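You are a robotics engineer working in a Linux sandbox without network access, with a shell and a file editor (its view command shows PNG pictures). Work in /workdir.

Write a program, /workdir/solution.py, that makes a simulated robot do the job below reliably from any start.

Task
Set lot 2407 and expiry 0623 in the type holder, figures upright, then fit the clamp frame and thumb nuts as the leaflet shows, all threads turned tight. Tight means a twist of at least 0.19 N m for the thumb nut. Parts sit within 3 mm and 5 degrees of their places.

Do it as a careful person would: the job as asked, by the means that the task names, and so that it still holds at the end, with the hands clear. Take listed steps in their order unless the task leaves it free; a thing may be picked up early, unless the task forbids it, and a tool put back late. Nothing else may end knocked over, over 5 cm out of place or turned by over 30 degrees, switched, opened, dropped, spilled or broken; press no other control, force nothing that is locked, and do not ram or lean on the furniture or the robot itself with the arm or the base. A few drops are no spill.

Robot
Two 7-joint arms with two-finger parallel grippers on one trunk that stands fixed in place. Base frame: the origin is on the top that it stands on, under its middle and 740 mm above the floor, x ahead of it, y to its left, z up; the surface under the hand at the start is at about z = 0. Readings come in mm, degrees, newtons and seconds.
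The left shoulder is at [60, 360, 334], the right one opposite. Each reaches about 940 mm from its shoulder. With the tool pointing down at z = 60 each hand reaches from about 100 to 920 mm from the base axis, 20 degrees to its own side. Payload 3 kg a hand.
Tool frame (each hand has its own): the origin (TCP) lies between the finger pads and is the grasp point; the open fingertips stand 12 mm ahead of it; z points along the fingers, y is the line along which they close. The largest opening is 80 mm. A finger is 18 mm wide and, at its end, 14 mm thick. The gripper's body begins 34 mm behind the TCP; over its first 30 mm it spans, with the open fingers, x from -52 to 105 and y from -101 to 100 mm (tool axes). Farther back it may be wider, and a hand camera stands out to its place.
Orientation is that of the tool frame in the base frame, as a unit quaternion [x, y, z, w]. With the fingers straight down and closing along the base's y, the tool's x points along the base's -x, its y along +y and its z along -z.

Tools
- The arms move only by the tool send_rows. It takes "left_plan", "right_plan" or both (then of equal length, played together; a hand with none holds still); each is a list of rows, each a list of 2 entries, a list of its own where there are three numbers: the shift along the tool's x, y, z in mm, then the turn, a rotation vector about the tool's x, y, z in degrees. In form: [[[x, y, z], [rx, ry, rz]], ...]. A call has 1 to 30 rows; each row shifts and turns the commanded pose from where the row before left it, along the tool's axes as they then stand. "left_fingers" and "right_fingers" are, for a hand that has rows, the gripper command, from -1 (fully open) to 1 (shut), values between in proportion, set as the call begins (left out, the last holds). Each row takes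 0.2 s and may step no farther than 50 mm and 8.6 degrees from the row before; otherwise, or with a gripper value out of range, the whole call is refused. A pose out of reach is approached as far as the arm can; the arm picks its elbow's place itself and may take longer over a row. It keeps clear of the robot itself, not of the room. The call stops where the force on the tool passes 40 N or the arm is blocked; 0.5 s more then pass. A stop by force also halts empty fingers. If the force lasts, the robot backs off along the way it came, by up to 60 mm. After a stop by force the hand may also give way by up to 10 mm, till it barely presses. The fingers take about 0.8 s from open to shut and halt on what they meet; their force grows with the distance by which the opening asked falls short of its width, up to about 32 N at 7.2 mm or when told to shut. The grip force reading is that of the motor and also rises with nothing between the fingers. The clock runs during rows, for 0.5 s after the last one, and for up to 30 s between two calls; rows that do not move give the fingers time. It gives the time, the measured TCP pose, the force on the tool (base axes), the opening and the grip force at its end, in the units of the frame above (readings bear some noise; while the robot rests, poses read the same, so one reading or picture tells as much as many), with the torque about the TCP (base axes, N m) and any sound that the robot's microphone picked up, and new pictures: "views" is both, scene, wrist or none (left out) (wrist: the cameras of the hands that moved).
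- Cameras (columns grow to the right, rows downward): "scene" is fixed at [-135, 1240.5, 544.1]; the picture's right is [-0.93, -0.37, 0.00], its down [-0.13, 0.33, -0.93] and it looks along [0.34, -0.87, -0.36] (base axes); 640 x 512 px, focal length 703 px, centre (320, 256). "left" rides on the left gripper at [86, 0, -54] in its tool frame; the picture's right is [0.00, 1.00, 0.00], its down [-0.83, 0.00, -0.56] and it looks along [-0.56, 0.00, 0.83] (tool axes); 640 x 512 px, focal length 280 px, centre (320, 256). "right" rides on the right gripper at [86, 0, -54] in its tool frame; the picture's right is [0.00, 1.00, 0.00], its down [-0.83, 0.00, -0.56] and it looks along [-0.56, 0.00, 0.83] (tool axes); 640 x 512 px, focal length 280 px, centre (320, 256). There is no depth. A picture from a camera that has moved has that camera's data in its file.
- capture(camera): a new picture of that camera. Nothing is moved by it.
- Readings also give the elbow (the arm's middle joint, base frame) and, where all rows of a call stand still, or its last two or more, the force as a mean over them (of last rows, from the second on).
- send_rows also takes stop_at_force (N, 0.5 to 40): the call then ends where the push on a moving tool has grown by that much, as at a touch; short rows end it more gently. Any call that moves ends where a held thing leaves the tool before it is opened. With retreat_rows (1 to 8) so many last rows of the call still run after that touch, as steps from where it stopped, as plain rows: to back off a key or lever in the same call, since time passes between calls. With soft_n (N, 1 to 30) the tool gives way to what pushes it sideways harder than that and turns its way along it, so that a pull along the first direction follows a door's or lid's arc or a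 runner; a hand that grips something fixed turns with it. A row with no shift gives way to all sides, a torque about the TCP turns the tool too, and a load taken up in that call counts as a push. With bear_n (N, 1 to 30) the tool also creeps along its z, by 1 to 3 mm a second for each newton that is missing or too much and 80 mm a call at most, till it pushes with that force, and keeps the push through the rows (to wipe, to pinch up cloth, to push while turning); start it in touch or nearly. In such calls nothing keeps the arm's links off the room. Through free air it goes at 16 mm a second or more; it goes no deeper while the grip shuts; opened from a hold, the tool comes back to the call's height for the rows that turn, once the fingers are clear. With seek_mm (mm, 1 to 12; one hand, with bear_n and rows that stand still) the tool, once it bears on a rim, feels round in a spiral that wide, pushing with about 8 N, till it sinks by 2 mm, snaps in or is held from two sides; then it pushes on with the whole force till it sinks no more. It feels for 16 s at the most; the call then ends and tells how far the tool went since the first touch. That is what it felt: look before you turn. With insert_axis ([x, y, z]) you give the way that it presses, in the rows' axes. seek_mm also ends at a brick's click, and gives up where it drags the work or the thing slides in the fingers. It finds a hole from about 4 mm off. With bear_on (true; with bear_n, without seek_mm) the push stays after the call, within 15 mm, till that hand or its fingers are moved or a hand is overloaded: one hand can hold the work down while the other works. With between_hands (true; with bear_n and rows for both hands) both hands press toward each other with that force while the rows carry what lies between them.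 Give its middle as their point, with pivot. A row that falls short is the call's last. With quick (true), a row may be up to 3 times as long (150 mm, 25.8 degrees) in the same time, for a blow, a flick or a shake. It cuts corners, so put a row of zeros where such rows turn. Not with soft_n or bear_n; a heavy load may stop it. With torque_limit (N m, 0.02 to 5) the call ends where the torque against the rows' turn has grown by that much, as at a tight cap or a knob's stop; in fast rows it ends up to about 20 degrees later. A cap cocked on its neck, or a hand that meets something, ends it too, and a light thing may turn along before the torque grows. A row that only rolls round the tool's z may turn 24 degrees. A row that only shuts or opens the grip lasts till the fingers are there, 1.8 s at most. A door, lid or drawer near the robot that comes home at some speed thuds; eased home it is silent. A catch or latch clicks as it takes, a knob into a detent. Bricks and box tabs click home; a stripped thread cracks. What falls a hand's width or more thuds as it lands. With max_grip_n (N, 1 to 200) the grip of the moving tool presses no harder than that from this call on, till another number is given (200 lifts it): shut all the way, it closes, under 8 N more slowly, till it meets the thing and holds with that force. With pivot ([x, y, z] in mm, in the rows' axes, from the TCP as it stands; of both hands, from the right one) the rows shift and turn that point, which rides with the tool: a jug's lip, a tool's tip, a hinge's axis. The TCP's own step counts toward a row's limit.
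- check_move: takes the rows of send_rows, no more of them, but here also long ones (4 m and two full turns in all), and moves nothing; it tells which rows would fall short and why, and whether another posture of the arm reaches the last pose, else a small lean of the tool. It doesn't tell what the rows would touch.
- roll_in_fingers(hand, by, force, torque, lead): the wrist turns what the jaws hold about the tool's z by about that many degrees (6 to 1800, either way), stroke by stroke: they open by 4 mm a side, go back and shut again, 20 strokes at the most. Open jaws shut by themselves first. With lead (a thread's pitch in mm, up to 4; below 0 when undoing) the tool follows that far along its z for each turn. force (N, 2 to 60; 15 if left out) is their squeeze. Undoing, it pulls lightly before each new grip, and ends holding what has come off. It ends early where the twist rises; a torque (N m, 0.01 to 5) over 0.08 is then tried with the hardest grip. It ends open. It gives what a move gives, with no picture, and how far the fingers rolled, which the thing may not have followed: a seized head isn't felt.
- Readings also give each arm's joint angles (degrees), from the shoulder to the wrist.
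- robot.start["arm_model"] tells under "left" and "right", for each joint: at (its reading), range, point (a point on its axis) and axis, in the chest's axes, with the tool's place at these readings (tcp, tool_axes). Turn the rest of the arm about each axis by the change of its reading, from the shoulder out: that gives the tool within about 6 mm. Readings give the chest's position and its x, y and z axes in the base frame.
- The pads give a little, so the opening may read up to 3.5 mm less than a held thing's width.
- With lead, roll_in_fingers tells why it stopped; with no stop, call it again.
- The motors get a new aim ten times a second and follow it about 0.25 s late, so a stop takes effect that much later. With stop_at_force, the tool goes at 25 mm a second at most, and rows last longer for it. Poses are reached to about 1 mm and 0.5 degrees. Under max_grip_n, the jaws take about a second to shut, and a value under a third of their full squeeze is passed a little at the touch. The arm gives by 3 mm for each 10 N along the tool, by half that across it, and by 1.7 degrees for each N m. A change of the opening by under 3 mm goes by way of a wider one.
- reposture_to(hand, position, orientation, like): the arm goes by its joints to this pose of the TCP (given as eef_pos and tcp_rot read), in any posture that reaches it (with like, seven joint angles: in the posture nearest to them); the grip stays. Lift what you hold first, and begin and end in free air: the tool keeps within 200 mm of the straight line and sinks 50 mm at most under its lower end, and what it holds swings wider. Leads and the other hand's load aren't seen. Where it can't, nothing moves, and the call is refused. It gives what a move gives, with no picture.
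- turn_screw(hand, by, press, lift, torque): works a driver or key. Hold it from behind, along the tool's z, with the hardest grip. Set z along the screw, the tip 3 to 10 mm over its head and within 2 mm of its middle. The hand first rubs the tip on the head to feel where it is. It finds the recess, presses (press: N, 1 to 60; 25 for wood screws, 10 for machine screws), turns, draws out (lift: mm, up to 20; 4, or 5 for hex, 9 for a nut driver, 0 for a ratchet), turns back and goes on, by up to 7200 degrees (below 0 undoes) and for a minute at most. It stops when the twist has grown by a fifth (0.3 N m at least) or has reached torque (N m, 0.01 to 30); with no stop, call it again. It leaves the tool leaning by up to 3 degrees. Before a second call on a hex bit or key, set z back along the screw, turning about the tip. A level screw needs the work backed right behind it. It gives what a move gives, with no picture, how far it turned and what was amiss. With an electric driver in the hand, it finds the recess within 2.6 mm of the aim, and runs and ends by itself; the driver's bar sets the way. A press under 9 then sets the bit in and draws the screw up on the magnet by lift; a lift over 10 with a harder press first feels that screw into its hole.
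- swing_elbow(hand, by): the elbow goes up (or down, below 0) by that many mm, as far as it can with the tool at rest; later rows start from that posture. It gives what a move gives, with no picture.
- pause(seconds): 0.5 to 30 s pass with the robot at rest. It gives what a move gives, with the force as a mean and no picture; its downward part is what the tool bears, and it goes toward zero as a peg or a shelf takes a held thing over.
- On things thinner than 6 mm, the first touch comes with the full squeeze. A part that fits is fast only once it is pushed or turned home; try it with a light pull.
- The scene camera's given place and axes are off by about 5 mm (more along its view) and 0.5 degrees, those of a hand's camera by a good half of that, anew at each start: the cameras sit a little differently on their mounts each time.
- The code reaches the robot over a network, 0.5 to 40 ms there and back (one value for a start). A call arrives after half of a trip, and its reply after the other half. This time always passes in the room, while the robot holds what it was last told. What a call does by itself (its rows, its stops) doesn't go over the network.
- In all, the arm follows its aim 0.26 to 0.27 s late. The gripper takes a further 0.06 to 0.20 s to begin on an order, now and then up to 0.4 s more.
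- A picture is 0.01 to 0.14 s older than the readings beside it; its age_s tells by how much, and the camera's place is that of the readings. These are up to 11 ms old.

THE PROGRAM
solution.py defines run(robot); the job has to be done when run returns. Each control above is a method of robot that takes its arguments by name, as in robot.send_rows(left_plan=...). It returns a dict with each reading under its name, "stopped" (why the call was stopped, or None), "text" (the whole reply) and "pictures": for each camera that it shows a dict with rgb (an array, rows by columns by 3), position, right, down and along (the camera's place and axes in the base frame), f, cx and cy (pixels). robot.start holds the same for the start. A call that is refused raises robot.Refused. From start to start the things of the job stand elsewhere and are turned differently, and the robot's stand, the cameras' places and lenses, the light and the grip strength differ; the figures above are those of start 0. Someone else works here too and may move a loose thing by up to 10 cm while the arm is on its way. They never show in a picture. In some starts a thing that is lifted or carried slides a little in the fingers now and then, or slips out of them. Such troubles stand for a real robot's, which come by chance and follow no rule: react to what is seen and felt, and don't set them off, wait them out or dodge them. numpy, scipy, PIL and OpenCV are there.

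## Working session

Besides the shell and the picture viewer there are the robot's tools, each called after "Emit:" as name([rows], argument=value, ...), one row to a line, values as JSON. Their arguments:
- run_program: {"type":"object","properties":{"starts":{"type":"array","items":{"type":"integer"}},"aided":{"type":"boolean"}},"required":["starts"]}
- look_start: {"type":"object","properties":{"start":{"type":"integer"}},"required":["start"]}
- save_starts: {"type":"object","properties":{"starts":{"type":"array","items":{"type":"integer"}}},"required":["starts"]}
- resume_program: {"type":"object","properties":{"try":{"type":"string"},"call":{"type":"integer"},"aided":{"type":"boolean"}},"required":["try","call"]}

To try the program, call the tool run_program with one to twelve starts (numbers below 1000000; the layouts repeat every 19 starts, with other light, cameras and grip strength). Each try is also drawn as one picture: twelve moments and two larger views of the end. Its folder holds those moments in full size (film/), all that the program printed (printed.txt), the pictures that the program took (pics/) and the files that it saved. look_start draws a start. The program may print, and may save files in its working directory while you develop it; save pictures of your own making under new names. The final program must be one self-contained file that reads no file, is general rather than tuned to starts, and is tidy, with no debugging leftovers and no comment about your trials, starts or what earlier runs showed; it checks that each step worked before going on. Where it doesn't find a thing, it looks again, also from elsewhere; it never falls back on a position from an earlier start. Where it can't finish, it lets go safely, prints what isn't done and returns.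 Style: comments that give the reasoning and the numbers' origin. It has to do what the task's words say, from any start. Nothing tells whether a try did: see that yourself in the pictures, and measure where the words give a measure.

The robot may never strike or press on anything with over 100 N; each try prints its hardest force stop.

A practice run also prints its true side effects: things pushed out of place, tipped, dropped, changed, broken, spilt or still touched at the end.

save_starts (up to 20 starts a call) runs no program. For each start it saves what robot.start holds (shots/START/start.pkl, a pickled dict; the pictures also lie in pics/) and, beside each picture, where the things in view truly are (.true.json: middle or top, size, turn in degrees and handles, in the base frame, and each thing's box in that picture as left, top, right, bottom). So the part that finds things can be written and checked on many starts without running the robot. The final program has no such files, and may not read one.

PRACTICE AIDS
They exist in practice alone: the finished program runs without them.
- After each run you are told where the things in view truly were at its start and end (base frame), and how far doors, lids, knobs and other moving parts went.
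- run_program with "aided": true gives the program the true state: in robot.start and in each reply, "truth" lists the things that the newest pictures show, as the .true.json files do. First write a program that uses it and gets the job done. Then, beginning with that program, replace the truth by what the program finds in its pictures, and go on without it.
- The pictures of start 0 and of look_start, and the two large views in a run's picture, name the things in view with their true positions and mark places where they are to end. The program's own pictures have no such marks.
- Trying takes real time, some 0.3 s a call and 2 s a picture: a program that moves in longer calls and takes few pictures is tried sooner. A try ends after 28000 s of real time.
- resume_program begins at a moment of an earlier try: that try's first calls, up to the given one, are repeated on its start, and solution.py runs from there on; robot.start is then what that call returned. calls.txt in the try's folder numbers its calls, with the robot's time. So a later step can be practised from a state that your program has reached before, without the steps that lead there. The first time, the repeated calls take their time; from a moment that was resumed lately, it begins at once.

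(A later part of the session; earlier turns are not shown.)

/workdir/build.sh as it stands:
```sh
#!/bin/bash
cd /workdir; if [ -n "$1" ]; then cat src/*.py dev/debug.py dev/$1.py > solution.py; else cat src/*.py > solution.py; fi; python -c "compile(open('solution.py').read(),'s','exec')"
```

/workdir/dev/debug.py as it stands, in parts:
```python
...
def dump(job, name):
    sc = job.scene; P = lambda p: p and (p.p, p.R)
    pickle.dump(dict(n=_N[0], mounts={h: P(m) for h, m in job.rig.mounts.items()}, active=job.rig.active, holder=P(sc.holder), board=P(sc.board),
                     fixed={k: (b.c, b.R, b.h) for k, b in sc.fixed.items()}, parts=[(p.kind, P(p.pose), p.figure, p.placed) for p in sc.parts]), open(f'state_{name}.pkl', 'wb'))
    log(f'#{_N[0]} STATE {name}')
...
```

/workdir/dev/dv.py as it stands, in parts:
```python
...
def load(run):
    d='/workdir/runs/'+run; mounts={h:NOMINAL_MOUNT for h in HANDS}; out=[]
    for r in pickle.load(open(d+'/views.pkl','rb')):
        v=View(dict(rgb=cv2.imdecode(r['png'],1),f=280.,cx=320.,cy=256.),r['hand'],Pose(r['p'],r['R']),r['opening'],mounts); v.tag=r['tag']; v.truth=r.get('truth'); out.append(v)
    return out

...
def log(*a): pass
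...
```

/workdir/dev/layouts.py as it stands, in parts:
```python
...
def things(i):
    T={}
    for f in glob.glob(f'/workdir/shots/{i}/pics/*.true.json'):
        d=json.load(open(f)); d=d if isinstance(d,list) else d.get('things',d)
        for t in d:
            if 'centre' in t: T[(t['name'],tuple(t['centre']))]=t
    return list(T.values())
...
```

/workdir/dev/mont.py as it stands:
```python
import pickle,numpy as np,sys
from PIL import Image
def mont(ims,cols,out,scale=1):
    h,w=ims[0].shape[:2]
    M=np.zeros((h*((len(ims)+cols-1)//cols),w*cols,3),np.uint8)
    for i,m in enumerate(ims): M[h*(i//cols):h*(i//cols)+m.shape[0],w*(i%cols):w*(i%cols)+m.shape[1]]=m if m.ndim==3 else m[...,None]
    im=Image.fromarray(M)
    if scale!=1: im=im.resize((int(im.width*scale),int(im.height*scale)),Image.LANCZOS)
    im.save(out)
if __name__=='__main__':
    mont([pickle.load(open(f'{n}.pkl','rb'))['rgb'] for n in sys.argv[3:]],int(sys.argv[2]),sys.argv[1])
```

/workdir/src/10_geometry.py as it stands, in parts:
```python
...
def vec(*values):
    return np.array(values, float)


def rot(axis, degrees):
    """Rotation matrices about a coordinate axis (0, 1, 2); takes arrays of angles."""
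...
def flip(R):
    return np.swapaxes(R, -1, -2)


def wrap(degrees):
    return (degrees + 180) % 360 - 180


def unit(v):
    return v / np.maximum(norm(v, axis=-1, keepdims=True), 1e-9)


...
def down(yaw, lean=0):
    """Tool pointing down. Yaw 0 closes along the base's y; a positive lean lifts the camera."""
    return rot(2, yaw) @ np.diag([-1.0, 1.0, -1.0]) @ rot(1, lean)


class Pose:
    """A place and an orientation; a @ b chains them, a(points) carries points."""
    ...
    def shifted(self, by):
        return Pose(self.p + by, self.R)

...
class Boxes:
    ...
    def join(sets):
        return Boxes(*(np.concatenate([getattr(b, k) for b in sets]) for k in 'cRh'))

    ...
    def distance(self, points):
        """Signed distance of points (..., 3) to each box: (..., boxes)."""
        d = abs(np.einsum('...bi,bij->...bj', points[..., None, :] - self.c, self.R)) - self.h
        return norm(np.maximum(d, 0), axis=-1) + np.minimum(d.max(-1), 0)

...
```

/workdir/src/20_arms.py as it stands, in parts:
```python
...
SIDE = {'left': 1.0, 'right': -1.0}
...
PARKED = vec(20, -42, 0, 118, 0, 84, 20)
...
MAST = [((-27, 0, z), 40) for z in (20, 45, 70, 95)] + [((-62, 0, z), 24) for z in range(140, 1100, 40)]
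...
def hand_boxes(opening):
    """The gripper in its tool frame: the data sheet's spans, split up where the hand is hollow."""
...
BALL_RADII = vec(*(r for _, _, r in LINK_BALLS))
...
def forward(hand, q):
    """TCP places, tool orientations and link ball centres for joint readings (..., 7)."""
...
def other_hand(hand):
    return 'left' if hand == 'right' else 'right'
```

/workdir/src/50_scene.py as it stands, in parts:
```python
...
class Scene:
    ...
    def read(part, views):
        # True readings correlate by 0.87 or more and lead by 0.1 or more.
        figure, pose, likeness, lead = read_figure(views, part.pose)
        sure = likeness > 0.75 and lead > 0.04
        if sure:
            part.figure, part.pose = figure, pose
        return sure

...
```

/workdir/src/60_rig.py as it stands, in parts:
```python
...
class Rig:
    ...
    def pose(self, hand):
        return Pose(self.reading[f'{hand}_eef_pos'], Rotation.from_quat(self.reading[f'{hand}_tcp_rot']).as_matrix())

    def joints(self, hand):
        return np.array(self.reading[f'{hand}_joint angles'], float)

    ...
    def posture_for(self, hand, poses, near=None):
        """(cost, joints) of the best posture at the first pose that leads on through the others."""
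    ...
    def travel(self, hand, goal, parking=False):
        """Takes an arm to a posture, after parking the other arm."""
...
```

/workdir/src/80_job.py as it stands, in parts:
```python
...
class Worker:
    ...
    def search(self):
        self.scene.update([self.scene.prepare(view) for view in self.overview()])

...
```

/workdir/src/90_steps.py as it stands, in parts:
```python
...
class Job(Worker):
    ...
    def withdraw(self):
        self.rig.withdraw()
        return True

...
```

```bash
cd /workdir && head -4 runs/020_start1/log.txt | cut -c1-900; grep -ac '' runs/020_start1/log.txt; grep -a '^no' runs/020_start1/log.txt; cat runs/020_start1/log.txt | sed 's/[-0-9.]\+//g' | cut -c1-260 | sort | uniq -c | sort -rn | head
```

```text
left -180 0 25 left hand would fall short: row 1, 2, 3, 4, 5, 6, 7, 8, 9, 10, 11, 12, 13, 14, 15, 16, 17, 18, 19, 20, 21, 22, 23, 24, 25, 26, 27, 28, 29, 30 (row 1: the arm is stretched; short by 50.0 mm and 0.0 degrees; no clear posture reaches the last pose from here)
left -180 0 0 left hand would fall short: row 18, 19, 20, 21, 22, 23, 24, 25, 26, 27, 28, 29, 30 (row 18: the arm would meet the robot's body; short by 4.0 mm and 0.0 degrees; no clear posture reaches the last pose from here)
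left -180 0 -25 left hand would fall short: row 18, 19, 20, 21, 22, 23, 24, 25, 26, 27, 28, 29, 30 (row 18: the arm would meet the robot's body; short by 7.0 mm and 0.0 degrees; no clear posture reaches the last pose from here)
left -180 0 -55 left hand would fall short: row 11, 12, 13, 14, 15, 16, 17, 18, 19, 20, 21, 22, 23, 24, 25, 26, 27, 28, 29, 30 (row 11: the arm would meet the robot's body; short by 3.0 mm and 0.0 degrees; no clear posture reaches the last pose from here)
184
     18 right    right hand would fall short: row , , , , , , , , , , , , , , , , , , , , , , , , , , , , ,  (row : the arm is stretched; short by  mm and  degrees; no clear posture reaches the last pose from here)
     17 left    left hand would fall short: row , , , , , , , , , , , , , , , , , , , , , , , , , , , , ,  (row : the arm is stretched; short by  mm and  degrees; no clear posture reaches the last pose from here)
     14 right    right hand would fall short: row , , , , , , , , , , , ,  (row : the arm would meet the robot's body; short by  mm and  degrees; no clear posture reaches the last pose from here)
     14 left    left hand would fall short: row , , , , , , , , , , , ,  (row : the arm would meet the robot's body; short by  mm and  degrees; no clear posture reaches the last pose from here)
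      7 right    right hand would fall short: row , , , , , , , , , , , , , , , , , , , , ,  (row : the arm would meet the robot's body; short by  mm and  degrees; no clear posture reaches the last pose from here)
      7 left    left hand would fall short: row , , , , , , , , , , , , , , , , , , , , ,  (row : the arm would meet the robot's body; short by  mm and  degrees; no clear posture reaches the last pose from here)
      6 right    right hand would fall short: row , , , , , , , , , , , , , , , , , , , , , , , , , ,  (row : the arm would meet the robot's body; short by  mm and  degrees; no clear posture reaches the last pose from here)
      6 right    right hand would fall short: row , , , , , , , , , , , , , , , , , , , , , ,  (row : the arm would meet the robot's body; short by  mm and  degrees; no clear posture reaches the last pose from here)
      6 left    left hand would fall short: row , , , , , , , , , , , , , , , , , , , , , ,  (row : the arm would meet the robot's body; short by  mm and  degrees; no clear posture reaches the last pose from here)
      6 left    left hand would fall short: row , , , , , , , , , , , , , , , , , ,  (row : the arm would meet the robot's body; short by  mm and  degrees; no clear posture reaches the last pose from here)
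```

```bash
cd /workdir && cat > /tmp/d.py <<'E'
import sys; sys.path.insert(0,'/workdir/dev')
from dv import *
import re
D=[]
for hand,yaw,lean,a,q,poses,text in pickle.load(open('runs/020_start1/probe.pkl','rb')):
    m=re.search(r"\(row (\d+): (.*?); short by ([\d.]+)",text)
    if not m: print(hand,yaw,lean,a,'OK all'); continue
    k=int(m[1]); 
    if 'body' not in m[2] or k==1: continue
    p=Pose(*poses[k-1]); d=unit(poses[k-2][0]-p.p); p=p.shifted(float(m[3])*d)
    _,_,ob=forward(other_hand(hand),PARKED)
    g=hand_boxes(80).distance((ob-p.p)@p.R)-BALL_RADII[:,None]
    g30=hand_boxes(30).distance((ob-p.p)@p.R)-BALL_RADII[:,None]
    D.append((hand,p))
    r=norm(p.p[:2]-(60,-360*SIDE[hand]))
    print(hand[0],yaw,lean,a,f'r{r:.0f} gap {g.min():.0f} {g30.min():.0f}',tuple(map(int,np.unravel_index(g.argmin(),g.shape))),end=' | ' if len(D)%3 else '\n')
pickle.dump([(h,p.p,p.R) for h,p in D],open('/tmp/halts.pkl','wb'))
E
python /tmp/d.py
```

```text
l -180 0 0 r154 gap 29 29 (2, 1) | l -180 0 -25 r157 gap 17 17 (2, 1) | l -180 0 -55 r188 gap 4 4 (2, 1)
l -180 35 -25 r227 gap 25 25 (2, 5) | l -180 35 -55 r224 gap 22 22 (1, 1) | l -150 0 0 r154 gap 9 9 (2, 1)
l -150 0 -25 r157 gap 32 32 (2, 1) | l -150 0 -55 r158 gap 18 18 (2, 1) | l -120 0 0 r192 gap 6 6 (2, 1)
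l -120 0 -25 r155 gap 2 2 (2, 1) | l -120 0 -55 r157 gap 32 32 (2, 1) | l -90 0 0 r205 gap 31 31 (1, 0)
l -90 0 -25 r197 gap 11 11 (2, 1) | l -90 0 -55 r155 gap 2 2 (2, 1) | l -90 35 -25 r223 gap 29 29 (1, 1)
l -90 35 -55 r215 gap 23 23 (2, 5) | l -60 0 0 r187 gap 14 14 (1, 0) | l -60 0 -25 r207 gap 32 32 (1, 0)
l -60 0 -55 r198 gap 12 12 (2, 1) | l -60 35 -25 r199 gap 25 25 (1, 0) | l -60 35 -55 r224 gap 30 30 (1, 1)
l -30 0 0 r195 gap 29 29 (2, 3) | l -30 0 -25 r184 gap 16 16 (1, 0) | l -30 0 -55 r208 gap 33 33 (1, 0)
l -30 35 -25 r150 gap 10 10 (1, 0) | l -30 35 -55 r200 gap 26 26 (1, 0) | l 0 0 0 r212 gap 34 34 (2, 3)
l 0 0 -25 r201 gap 29 29 (2, 3) | l 0 0 -55 r186 gap 18 18 (1, 0) | l 0 35 -25 r154 gap 29 29 (2, 3)
l 0 35 -55 r154 gap 13 13 (1, 0) | l 30 0 0 r188 gap 22 22 (2, 3) | l 30 0 -25 r214 gap 35 35 (2, 3)
l 30 0 -55 r202 gap 30 30 (2, 3) | l 30 35 0 r148 gap 24 24 (2, 3) | l 30 35 -25 r156 gap 32 32 (2, 3)
l 30 35 -55 r155 gap 30 30 (2, 3) | l 60 0 0 r193 gap 19 19 (1, 0) | l 60 0 -25 r183 gap 25 25 (2, 3)
l 60 0 -55 r214 gap 35 35 (2, 3) | l 60 35 25 r198 gap 24 24 (1, 0) | l 60 35 0 r165 gap 14 14 (1, 0)
l 60 35 -25 r150 gap 28 28 (2, 3) | l 60 35 -55 r156 gap 32 32 (2, 3) | l 90 0 0 r202 gap 28 28 (1, 0)
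l 90 0 -25 r199 gap 22 22 (1, 0) | l 90 0 -55 r186 gap 28 28 (2, 3) | l 90 35 25 r211 gap 18 18 (1, 1)
l 90 35 0 r201 gap 27 27 (1, 0) | l 90 35 -25 r175 gap 16 16 (1, 0) | l 90 35 -55 r151 gap 29 29 (2, 3)
l 120 0 0 r190 gap 4 4 (2, 1) | l 120 0 -25 r206 gap 31 31 (1, 0) | l 120 0 -55 r198 gap 21 21 (1, 0)
l 120 35 0 r219 gap 20 20 (1, 1) | l 120 35 -25 r207 gap 32 32 (1, 0) | l 120 35 -55 r178 gap 19 19 (1, 0)
l 150 0 0 r154 gap 9 9 (2, 1) | l 150 0 -25 r187 gap 3 3 (2, 1) | l 150 0 -55 r205 gap 30 30 (1, 0)
l 150 35 0 r225 gap 27 27 (2, 5) | l 150 35 -25 r225 gap 23 23 (2, 0) | l 150 35 -55 r205 gap 30 30 (1, 0)
r -180 0 0 r153 gap 28 28 (2, 1) | r -180 0 -25 r157 gap 17 17 (2, 1) | r -180 0 -55 r188 gap 4 4 (2, 1)
r -180 35 -25 r228 gap 26 26 (2, 5) | r -180 35 -55 r224 gap 22 22 (1, 1) | r -150 0 0 r155 gap 9 9 (2, 1)
r -150 0 -25 r187 gap 3 3 (2, 1) | r -150 0 -55 r206 gap 31 31 (1, 0) | r -150 35 0 r225 gap 27 27 (2, 5)
r -150 35 -25 r225 gap 23 23 (2, 0) | r -150 35 -55 r206 gap 31 31 (1, 0) | r -120 0 0 r190 gap 4 4 (2, 1)
r -120 0 -25 r206 gap 31 31 (1, 0) | r -120 0 -55 r198 gap 21 21 (1, 0) | r -120 35 0 r218 gap 19 19 (1, 1)
r -120 35 -25 r205 gap 30 30 (1, 0) | r -120 35 -55 r179 gap 20 20 (1, 0) | r -90 0 0 r202 gap 28 28 (1, 0)
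r -90 0 -25 r199 gap 22 22 (1, 0) | r -90 0 -55 r187 gap 28 28 (2, 3) | r -90 35 25 r212 gap 19 19 (1, 1)
r -90 35 0 r201 gap 27 27 (1, 0) | r -90 35 -25 r175 gap 16 16 (1, 0) | r -90 35 -55 r152 gap 30 30 (2, 3)
r -60 0 0 r192 gap 18 18 (1, 0) | r -60 0 -25 r182 gap 24 24 (2, 3) | r -60 0 -55 r215 gap 36 36 (2, 3)
r -60 35 25 r198 gap 24 24 (1, 0) | r -60 35 0 r165 gap 14 14 (1, 0) | r -60 35 -25 r151 gap 29 29 (2, 3)
r -60 35 -55 r157 gap 33 33 (2, 3) | r -30 0 0 r189 gap 23 23 (2, 3) | r -30 0 -25 r215 gap 36 36 (2, 3)
r -30 0 -55 r202 gap 30 30 (2, 3) | r -30 35 0 r149 gap 25 25 (2, 3) | r -30 35 -25 r156 gap 32 32 (2, 3)
r -30 35 -55 r155 gap 30 30 (2, 3) | r 0 0 0 r212 gap 34 34 (2, 3) | r 0 0 -25 r202 gap 30 30 (2, 3)
r 0 0 -55 r187 gap 19 19 (1, 0) | r 0 35 -25 r154 gap 29 29 (2, 3) | r 0 35 -55 r154 gap 13 13 (1, 0)
r 30 0 0 r194 gap 28 28 (2, 3) | r 30 0 -25 r184 gap 16 16 (1, 0) | r 30 0 -55 r208 gap 33 33 (1, 0)
r 30 35 -25 r149 gap 9 9 (1, 0) | r 30 35 -55 r200 gap 26 26 (1, 0) | r 60 0 0 r187 gap 14 14 (1, 0)
r 60 0 -25 r207 gap 32 32 (1, 0) | r 60 0 -55 r197 gap 11 11 (2, 1) | r 60 35 -25 r198 gap 24 24 (1, 0)
r 60 35 -55 r224 gap 30 30 (1, 1) | r 90 0 0 r205 gap 31 31 (1, 0) | r 90 0 -25 r197 gap 11 11 (2, 1)
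r 90 0 -55 r156 gap 3 3 (2, 1) | r 90 35 -25 r223 gap 29 29 (1, 1) | r 90 35 -55 r215 gap 23 23 (2, 5)
r 120 0 0 r192 gap 6 6 (2, 1) | r 120 0 -25 r155 gap 2 2 (2, 1) | r 120 0 -55 r158 gap 33 33 (2, 1)
r 150 0 0 r153 gap 8 8 (2, 1) | r 150 0 -25 r158 gap 33 33 (2, 1) | r 150 0 -55 r158 gap 18 18 (2, 1)
```

```bash
cd /workdir && cat > /tmp/e.py <<'E'
import sys; sys.path.insert(0,'/workdir/dev')
from dv import *
import layouts
for i in range(19):
    for t in layouts.things(i):
        if 'figure' in t['name'] or 'nut' in t['name']:
            c=vec(*t['centre'][:2]); d=[norm(c-b) for b in ((60,360),(60,-360),(-27,0))]
            if min(d)<185: print(i,t['name'],t['centre'],t['yaw'],t['tilt'],'LRM'[int(np.argmin(d))],round(min(d)))
E
python /tmp/e.py; cat > dev/probe.py <<'E'
def run(robot):
    job = Job(robot); rig = job.rig; rig.withdraw(); out = []
    for hand in ('right',):
      for base, aa, start_p in ((vec(60, -360 * SIDE[hand], 0), (20, 0, -25, -50, -75), (280, 200, 150)), (vec(-27, 0, 0), (40, 0, -40), (230, 30, 150))):
        for yaw, lean in product(range(-180, 180, 30), (-35, -20, 0, 20, 50)):
            start = Pose(start_p, down(yaw, lean))
            found = rig.posture_for(hand, [start, Pose(base + (150, -60, 70), start.R)]) or rig.posture_for(hand, [start])
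            if not found: continue
            try: rig.travel(hand, found[1])
            except Trouble as e: log('no', hand, yaw, lean, e); continue
            for a in aa:
                d = rot(2, a) @ X
                poses = [rig.pose(hand)] + [Pose(base + r * d + 15 * Z, start.R) for r in range(230, 55, -6)]
                rows = [rig.rows(p, q, 4000, 360)[0] for p, q in zip(poses, poses[1:])]
                text = robot.check_move(**{f'{hand}_plan': rows})['text']
                out.append((hand, yaw, lean, a, rig.joints(hand), [(p.p, p.R) for p in poses[1:]], text, base))
    pickle.dump(out, open('probe.pkl', 'wb'))
E
./build.sh probe
```

```text
0 figure seven type [170.0, 505.0, 14.0] 48.0 0 L 182
2 figure zero type [188.0, 274.0, 14.0] -94.0 0 L 154
3 figure zero type [95.0, -13.0, 14.0] -107.0 0 M 123
3 thumb nut [222.0, -415.0, 9.0] -120.0 0 R 171
3 thumb nut [229.0, -292.0, 9.0] -50.0 0 R 182
6 figure two type [126.0, 193.0, 14.0] 177.0 0 L 180
6 thumb nut [128.0, -258.0, 9.0] -4.0 0 R 123
7 figure four type [165.0, 259.0, 14.0] -89.0 0 L 146
7 figure three type [127.0, 1.0, 14.0] 43.0 0 M 154
9 figure zero type [207.0, 311.0, 14.0] -164.0 0 L 155
11 figure four type [185.0, 317.0, 14.0] -175.0 0 L 132
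11 figure three type [166.0, 230.0, 14.0] 88.0 0 L 168
11 thumb nut [97.0, -2.0, 9.0] -174.0 0 M 124
11 thumb nut [134.0, -221.0, 9.0] -161.0 0 R 157
12 figure seven type [168.0, 313.0, 14.0] 148.0 0 L 118
12 thumb nut [154.0, -219.0, 9.0] -127.0 0 R 169
13 figure seven type [187.0, 323.0, 14.0] -140.0 0 L 132
13 figure six type [217.0, 269.0, 7.0] 64.0 90 L 181
13 thumb nut [69.0, -110.0, 9.0] -179.0 0 M 146
15 figure six type [211.0, 432.0, 14.0] 143.0 0 L 167
15 figure three type [237.0, 322.0, 14.0] -29.0 0 L 181
17 figure zero type [193.0, 250.0, 14.0] -21.0 0 L 173
```

Emit:
run_program(starts=[1], aided=true)

```text
start 1: the program ran to its end; ended at 327 s after 608 calls; force stops 0; side effects: none; picture: runs/021_start1/film.png
truly, at the start (base frame, mm): figure two type middle [305.0, -134.0, 14.0], turned -25.0 degrees; figure four type middle [269.0, 295.0, 14.0], turned 26.0 degrees; figure zero type middle [467.0, 305.0, 14.0], turned -146.0 degrees; figure seven type middle [456.0, -66.0, 14.0], turned 83.0 degrees; figure zero type middle [467.0, 186.0, 14.0], turned -168.0 degrees; figure six type middle [322.0, -30.0, 14.0], turned 10.0 degrees; figure two type middle [401.0, -36.0, 14.0], turned 144.0 degrees; figure three type middle [369.0, -168.0, 14.0], turned 25.0 degrees; blue clamp frame middle [423.0, -334.0, 18.0], turned -85.0 degrees; thumb nut middle [235.0, -270.0, 9.0], turned -27.0 degrees; thumb nut middle [193.0, -185.0, 9.0], turned -150.0 degrees; code leaflet middle [606.0, -64.0, 133.0], turned -94.0 degrees; figure one type middle [390.0, 241.0, 22.0], turned -90.0 degrees; type board middle [365.0, 225.0, 7.0], turned -90.0 degrees; figure eight type middle [340.0, 145.0, 22.0], turned -90.0 degrees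; figure five type middle [340.0, 241.0, 22.0], turned -90.0 degrees
truly, at the end (base frame, mm): figure two type middle [305.0, -134.0, 14.0], turned -25.0 degrees; figure four type middle [269.0, 295.0, 14.0], turned 26.0 degrees; figure zero type middle [467.0, 305.0, 14.0], turned -146.0 degrees; figure seven type middle [456.0, -66.0, 14.0], turned 83.0 degrees; figure zero type middle [467.0, 186.0, 14.0], turned -168.0 degrees; figure six type middle [322.0, -30.0, 14.0], turned 10.0 degrees; figure two type middle [401.0, -36.0, 14.0], turned 144.0 degrees; figure three type middle [369.0, -168.0, 14.0], turned 25.0 degrees; blue clamp frame middle [423.0, -334.0, 18.0], turned -85.0 degrees; thumb nut middle [235.0, -270.0, 9.0], turned -27.0 degrees; thumb nut middle [193.0, -185.0, 9.0], turned -150.0 degrees; figure eight type middle [340.0, 145.0, 22.0], turned -90.0 degrees; figure five type middle [340.0, 241.0, 22.0], turned -90.0 degrees; type board middle [365.0, 225.0, 7.0], turned -90.0 degrees; figure one type middle [390.0, 241.0, 22.0], turned -90.0 degrees; code leaflet middle [606.0, -64.0, 133.0], turned -94.0 degrees
```

```bash
cd /workdir && cat > /tmp/d2.py <<'E'
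import sys; sys.path.insert(0,'/workdir/dev')
from dv import *
import re,collections
D=[]; tab=collections.defaultdict(dict)
for hand,yaw,lean,a,q,poses,text,base in pickle.load(open('runs/021_start1/probe.pkl','rb')):
    m=re.search(r"\(row (\d+): (.*?); short by ([\d.]+)",text)
    key=(int(base[0]),lean)
    if not m: tab[key][wrap(yaw-a)]='ok'; continue
    k=int(m[1]); 
    if 'body' not in m[2] or k==1:
        if k>1: tab[key].setdefault(wrap(yaw-a),m[2].split()[-1][:3]+str(230-6*(k-1)))
        continue
    p=Pose(*poses[k-1]); d=unit(poses[k-2][0]-p.p); p=p.shifted(float(m[3])*d)
    D.append((hand,p.p,p.R,base,d)); tab[key][wrap(yaw-a)]=round(norm((p.p-base)[:2]))
for k in sorted(tab): print(k,' '.join(f'{a}:{r}' for a,r in sorted(tab[k].items())))
pickle.dump(D,open('/tmp/halts2.pkl','wb'))
E
python /tmp/d2.py
```

```text
(-27, -35) -180:77 -170:75 -160:69 -150:91 -140:108 -120:126 -110:149 -90:174 -80:180 -70:178 -60:188 -50:177 -30:177 -20:190 0:209 10:198 20:191 50:163 60:186 80:180 90:174 110:150 120:126 140:108 150:90 170:75
(-27, -20) -180:94 -170:92 -160:86 -150:98 -140:110 -130:91 -120:129 -110:149 -100:145 -90:173 -80:174 -60:174 -50:144 -40:218 -30:199 -20:196 -10:193 0:207 10:193 20:195 30:162 60:173 80:175 100:144 110:150 120:128 140:110 150:100 160:85 170:92
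(-27, 0) -180:113 -170:106 -160:104 -150:112 -140:122 -130:101 -120:139 -110:163 -100:193 -90:162 -80:150 -70:186 -60:174 -40:121 -30:120 -20:192 -10:156 0:171 10:163 20:161 30:120 40:169 50:100 60:140 70:163 80:150 90:164 100:147 110:153 120:137 130:104 140:123 150:111 160:104 170:106
(-27, 20) -180:147 -170:143 -160:142 -150:143 -140:148 -130:143 -120:173 -110:172 -100:174 -90:174 -80:144 -70:151 -60:129 -50:90 -40:109 -30:112 -20:126 -10:109 0:132 10:109 20:125 30:111 40:110 50:92 60:128 70:152 80:146 90:174 100:174 110:174 120:173 130:131 140:144 150:144 160:143 170:143
(-27, 50) -160:209 -150:203 -130:206 -110:230 -100:180 -90:173 -70:146 -60:122 -40:105 -30:82 -10:72 0:66 10:78 30:78 40:104 60:120 70:144 90:174 100:181 120:198 130:186 150:212 160:213
(60, -35) -165:123 -160:126 -155:126 -135:138 -130:146 -125:154 -105:191 -100:197 -95:199 -75:211 -70:215 -65:arm212 30:225 50:225 55:226 60:223 70:218 80:210 85:207 90:202 100:192 105:222 110:181 115:175 120:167 140:133 145:126 150:125 165:123 170:123 175:121
(60, -20) -180:135 -165:141 -160:142 -155:141 -135:151 -130:159 -125:167 -105:197 -100:202 -95:203 -75:209 -70:212 -65:211 -45:214 -40:213 -35:209 -15:228 -10:231 20:223 25:216 30:206 50:205 55:208 60:208 70:209 80:213 85:209 90:204 100:197 105:195 110:191 115:186 120:178 135:150 140:141 145:140 150:139 165:141 170:141 175:137
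(60, 0) -180:154 -165:158 -160:159 -155:158 -150:155 -135:178 -130:183 -125:186 -120:189 -105:205 -100:207 -95:207 -90:201 -75:205 -70:204 -65:199 -60:194 -45:175 -40:175 -35:184 -30:arm182 -15:213 -10:215 -5:214 0:212 15:210 20:209 25:203 30:195 45:169 50:178 55:184 60:186 75:205 80:206 85:207 90:205 105:202 110:202 115:198 120:192 135:164 140:157 145:154 150:154 165:158 170:158 175:158
(60, 20) -180:198 -165:197 -160:197 -155:197 -150:198 -135:214 -130:216 -125:214 -120:210 -110:206 -105:208 -100:209 -95:206 -90:203 -75:196 -70:192 -65:186 -60:179 -45:157 -40:165 -35:167 -30:171 -15:183 -10:185 -5:184 0:181 15:183 20:183 25:179 45:153 50:158 55:164 75:197 80:201 85:203 105:214 110:216 115:215 135:197 140:193 145:188 150:arm212 165:197 170:201 175:201
(60, 50) -120:222 -100:208 -95:205 -90:200 -80:188 -70:172 -65:167 -60:156 -40:132 -35:131 -30:129 -10:130 -5:129 15:130 20:132 25:132 45:132 50:139 75:184 80:190 105:215 110:222
```

```bash
cd /workdir && cat > /tmp/fitb.py <<'E'
import sys; sys.path.insert(0,'/workdir/dev')
from dv import *
from scipy.optimize import least_squares
D=[(h,p,R,vec(60,-360*SIDE[h],0)) for h,p,R in pickle.load(open('/tmp/halts.pkl','rb'))]+[d[:4] for d in pickle.load(open('/tmp/halts2.pkl','rb'))]
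B=[d for d in D if d[3][0]>0]; M=[d for d in D if d[3][0]<0]
def hand(x):
    return np.array([(x[0],0,x[1],x[2]),(x[3],x[4],x[5],x[6]),(x[3],-x[4],x[5],x[6]),(x[7],0,x[8],x[9]),(0,0,-157,x[10]),(0,0,-217,x[11]),(0,0,x[12],x[13])])
def gaps(S,h,col):
    p=np.array([d[1]-d[3] for d in S]); R=np.array([d[2] for d in S])
    c=p[:,None]+h[:,:3]@flip(R)
    return norm(c[:,:,None]-col[:,:3],axis=-1)-h[:,3,None]-col[:,3]
def column(x): return np.array([(x[14],0,z,x[15]) for z in (20,60,100)]+[(0,0,z,68) for z in (144,194,244,290,334)])
x0=vec(0,-70,45,0,70,-60,35,80,-60,28,54,54,-10,20,0,73)
f=lambda x:np.concatenate([gaps(B,hand(x),column(x)).min((1,2))-30,(x-x0)*0.05])
r=least_squares(f,x0,loss='soft_l1',f_scale=2); x=r.x
print(x.round(1)); e=f(x)[:len(B)]; print(np.percentile(e,[0,2,10,50,90,98,100]).round(1))
g=gaps(B,hand(x),column(x)); print(np.bincount(g.min(2).argmin(1)),np.bincount(g.min(1).argmin(1)))
for d,k,gg in zip(B,e,g):
    if abs(k)>5: print((d[1]-d[3]).round(),d[2][:,2].round(2),round(k),np.unravel_index(gg.argmin(),gg.shape)[0],end=' | ')
mast=np.array([(c[0]+27,c[1],c[2],r) for c,r in MAST],float)
e=gaps(M,hand(x),mast).min((1,2))-30; print('\nmast',np.percentile(e,[0,2,10,50,90,98,100]).round(1))
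def mast2(y): return np.array([(y[0],0,z,y[1]) for z in (20,45,70,y[4])]+[(y[2],0,z,y[3]) for z in range(140,500,40)])
y0=vec(0,40,-35,24,95); f2=lambda y:np.concatenate([gaps(M,hand(x),mast2(y)).min((1,2))-30,(y-y0)*.05]); y=least_squares(f2,y0,loss='soft_l1',f_scale=2).x
print(y.round(1),np.percentile(f2(y)[:len(M)],[0,2,10,50,90,98,100]).round(1))
E
python /tmp/fitb.py
```

```text
[-11.5 -56.8  43.7   0.4  75.1 -59.6  30.8  87.8 -66.7  23.9  51.4  32.1 -25.6  31.8  -2.7  75.1]
[-12.2  -6.3  -4.   -0.    3.7  12.2  30.9]
[40 94 90 69 10  6] [  0 176 117  10   6]
[128. 183.  25.] [ 0.57  0.   -0.82] 10 1 | [140.  66.  25.] [ 0.  0. -1.] -5 2 | [ 89. 127.  25.] [ 0.  0. -1.] -7 2 | [202.  94.  25.] [-0.    0.57 -0.82] 8 2 | [187.   0.  25.] [ 0.  0. -1.] -5 2 | [128. 183.  25.] [-0.29  0.5  -0.82] 8 2 | [188.   0.  25.] [ 0.  0. -1.] -6 3 | [202.   0.  25.] [ 0.  0. -1.] -5 1 | [204.  95.  25.] [ 0.5  -0.29 -0.82] 12 1 | [ 128. -183.   25.] [ 0.57  0.   -0.82] 10 2 | [204. -95.  25.] [ 0.5   0.29 -0.82] 12 2 | [ 103. -147.   25.] [ 0.29  0.5  -0.82] 5 2 | [202.   0.  25.] [ 0.  0. -1.] -5 2 | [165. -77.  25.] [ 0.  0. -1.] -5 3 | [189.   0.  25.] [ 0.  0. -1.] -5 3 | [187.   0.  25.] [ 0.  0. -1.] -5 1 | [ 128. -183.   25.] [-0.29 -0.5  -0.82] 8 1 | [  89. -128.   25.] [ 0.  0. -1.] -6 1 | [202. -94.  25.] [-0.   -0.57 -0.82] 8 1 | [140. -66.  25.] [ 0.  0. -1.] -5 1 | [ 139. -165.   15.] [ 0.34  0.   -0.94] 16 2 | [198.   0.  15.] [ 0.3   0.17 -0.94] 6 4 | [194. -90.  15.] [ 0.3   0.17 -0.94] 11 2 | [  55. -207.   15.] [-0.17 -0.3  -0.94] 16 2 | [ 137. -163.   15.] [ 0.   -0.34 -0.94] 21 2 | [201.   0.  15.] [ 0.  0. -1.] -7 2 | [189. -88.  15.] [ 0.17 -0.3  -0.94] 11 3 | [  44. -163.   15.] [ 0.  0. -1.] -6 1 | [  40. -148.   15.] [-0.3   0.17 -0.94] -10 3 | [ 145. -172.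   15.] [ 0.57  0.   -0.82] 13 1 | [  89. -106.   15.] [-0.77  0.   -0.64] 5 1 | [205. -96.  15.] [ 0.5   0.29 -0.82] 12 1 | [  57. -214.   15.] [ 0.5   0.29 -0.82] 31 1 | [223.   0.  15.] [ 0.29  0.5  -0.82] 8 1 | [  39. -145.   15.] [ 0.17  0.3  -0.94] -6 1 | [186.   0.  15.] [ 0.  0. -1.] -6 1 | [  42. -158.   15.] [ 0.  0. -1.] -12 1 | [  91. -108.   15.] [ 0.    0.34 -0.94] -5 1 | [ 101. -120.   15.] [ 0.  0. -1.] -11 1 | [195. -91.  15.] [-0.   -0.34 -0.94] 6 1 | [140. -65.  15.] [ 0.  0. -1.] -6 1 | [  55. -207.   15.] [ 0.3  -0.17 -0.94] 18 2 | 
mast [-41.1 -35.3 -22.7  -5.9  10.3  23.1  59.2]
[ 28.5  11.2 -35.   24.  101.4] [-25.1 -24.1 -13.4   0.2  14.1  31.   62.5]
```

```bash
cd /workdir && cat >> /tmp/fitb.py <<'E'
print('---- richer')
rng=np.random.default_rng(0)
def col2(x): return np.array([(x[14],0,x[16],x[15]),(x[17],0,x[18],x[19]),(0,0,x[20],x[21]),(0,0,x[22],x[23])])
best=None
for k in range(25):
    x0=np.concatenate([x[:14],[0,75,60,-20,20,70,200,68,300,68]])+rng.normal(0,1,24)*np.r_[[4]*14,10,5,30,30,30,10,40,5,40,5]
    f=lambda x:np.concatenate([np.minimum(e:=gaps(B,hand(x),col2(x)).min((1,2))-30,e*0.5),(x-x0)*0.03])
    r=least_squares(f,x0,loss='soft_l1',f_scale=1,max_nfev=60)
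    if best is None or r.cost<best.cost: best=r
x=best.x; print(hand(x).round(1),col2(x).round(1)); e=gaps(B,hand(x),col2(x)).min((1,2))-30; print(np.percentile(e,[0,2,10,50,90,98,100]).round(1))
g=gaps(B,hand(x),col2(x)); print(np.bincount(g.min(2).argmin(1)),np.bincount(g.min(1).argmin(1)))
def m3(y): return np.array([(y[0],0,y[1],y[2]),(y[3],0,y[4],y[5]),(y[6],0,y[7],y[8])])
best=None
for k in range(40):
    y0=vec(0,40,40,-35,150,24,-35,250,24)+rng.normal(0,1,9)*np.tile([20,40,10],3)
    f=lambda y:np.concatenate([np.minimum(e:=gaps(M,hand(x),m3(y)).min((1,2))-30,e*0.3),(y-y0)*0.03])
    r=least_squares(f,y0,loss='soft_l1',f_scale=1,max_nfev=60)
    if best is None or r.cost<best.cost: best=r
y=best.x; print(m3(y).round(1)); g=gaps(M,hand(x),m3(y)); print(np.percentile(g.min((1,2))-30,[0,2,10,25,50,75,90,98,100]).round(1),np.bincount(g.min(1).argmin(1)))
E
python /tmp/fitb.py | sed -n '/richer/,$p'
```

```text
---- richer
[[  -9.4    0.   -60.2   43.6]
 [   0.4   76.   -60.8   27. ]
 [   0.4  -76.   -60.8   27. ]
 [  91.9    0.   -61.9   19.5]
 [   0.     0.  -157.    57.4]
 [   0.     0.  -217.    30.1]
 [   0.     0.   -20.3   26.4]] [[ -1.7   0.   49.4  78.2]
 [ -2.    0.  -23.7  90.1]
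 [  0.    0.  106.   70.3]
 [  0.    0.  255.8  71.4]]
[-9.7 -4.4 -2.3  1.4  4.7 12.4 32. ]
[39 94 90 69 16  0  1] [257   1  51]
[[ 122.9    0.  -540.2  512.6]
 [  26.4    0.    65.7    5. ]
 [   5.3    0.   260.8   19.7]]
[-8.8 -7.3 -1.8 -0.1  4.   7.6 14.1 20.1 23.3] [77 68  5]
```

```bash
cd /workdir && cat > /tmp/fitm.py <<'E'
exec(open('/tmp/fitb.py').read().split("x0=vec(0,-70")[0])
H=np.array([(-9,0,-60,44),(0,76,-61,27),(0,-76,-61,27),(90,0,-62,21),(0,0,-157,54),(0,0,-217,54),(0,0,-20,26)],float)
col=np.array([(0,0,z,r) for z,r in ((-20,90),(50,79),(100,70),(144,68),(194,68),(244,68),(290,68))],float)
e=gaps(B,H,col).min((1,2))-30; print(np.percentile(e,[0,2,10,50,90,98,100]).round(1))
rng=np.random.default_rng(0)
def m3(y): return np.array([(y[0],0,y[1],y[2]),(y[3],0,y[4],y[5])]+[(y[6],0,z,y[7]) for z in range(140,500,30)])
res=[]
for k in range(40):
    y0=vec(0,10,50,0,70,30,-35,24)+rng.normal(0,1,8)*vec(20,30,15,20,30,10,10,5)
    f=lambda y:np.concatenate([np.minimum(e:=gaps(M,H,m3(y)).min((1,2))-30,e*0.5),(y-y0)*0.06])
    r=least_squares(f,y0,loss='soft_l1',f_scale=1,max_nfev=60,bounds=([-80,-60,5,-80,0,5,-80,10],[80,100,130,80,150,80,30,50])) if (y0[[2,5]]>6).all() and 0<y0[4] and y0[7]>10 and -60<y0[1]<100 else None
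    if r: res.append((r.cost,r.x))
for c,y in sorted(res,key=lambda r:r[0])[:3]:
    g=gaps(M,H,m3(y)); print(round(c),y.round(),np.percentile(g.min((1,2))-30,[0,2,10,25,50,75,90,98,100]).round(1),np.bincount(g.min(1).argmin(1)))
E
python /tmp/fitm.py; python - <<'E'
import cv2,glob
f=sorted(glob.glob('/workdir/runs/019_start1/film/*'))
print(f)
a=cv2.imread(f[-1]); print(a.shape)
E
```

```text
[-26.  -20.9  -5.3  -0.6   3.5   9.6  31.1]
603 [ 31.  34.  18.  30.  64.   5. -39.  18.] [-23.2 -12.9  -7.8  -2.    3.3   7.1  17.2  33.4  62.1] [131  16   0   0   1   2]
604 [ 31.  35.  17.  30.  64.   5. -53.  29.] [-23.1 -12.7  -7.7  -1.8   3.4   7.3  17.2  33.6  62.2] [129  18   0   0   1   2]
611 [ 34.  35.  16.  27.  58.  10. -41.  19.] [-23.6 -11.8  -7.3  -1.8   3.2   7.6  16.6  34.2  61.9] [117  30   0   0   1   2]
['/workdir/runs/019_start1/film/00_0s.png', '/workdir/runs/019_start1/film/01_24s.png', '/workdir/runs/019_start1/film/02_93s.png', '/workdir/runs/019_start1/film/03_123s.png', '/workdir/runs/019_start1/film/04_157s.png', '/workdir/runs/019_start1/film/05_195s.png', '/workdir/runs/019_start1/film/06_276s.png', '/workdir/runs/019_start1/film/07_344s.png', '/workdir/runs/019_start1/film/08_427s.png', '/workdir/runs/019_start1/film/09_533s.png', '/workdir/runs/019_start1/film/10_747s.png', '/workdir/runs/019_start1/film/11_833s.png']
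(400, 640, 3)
```

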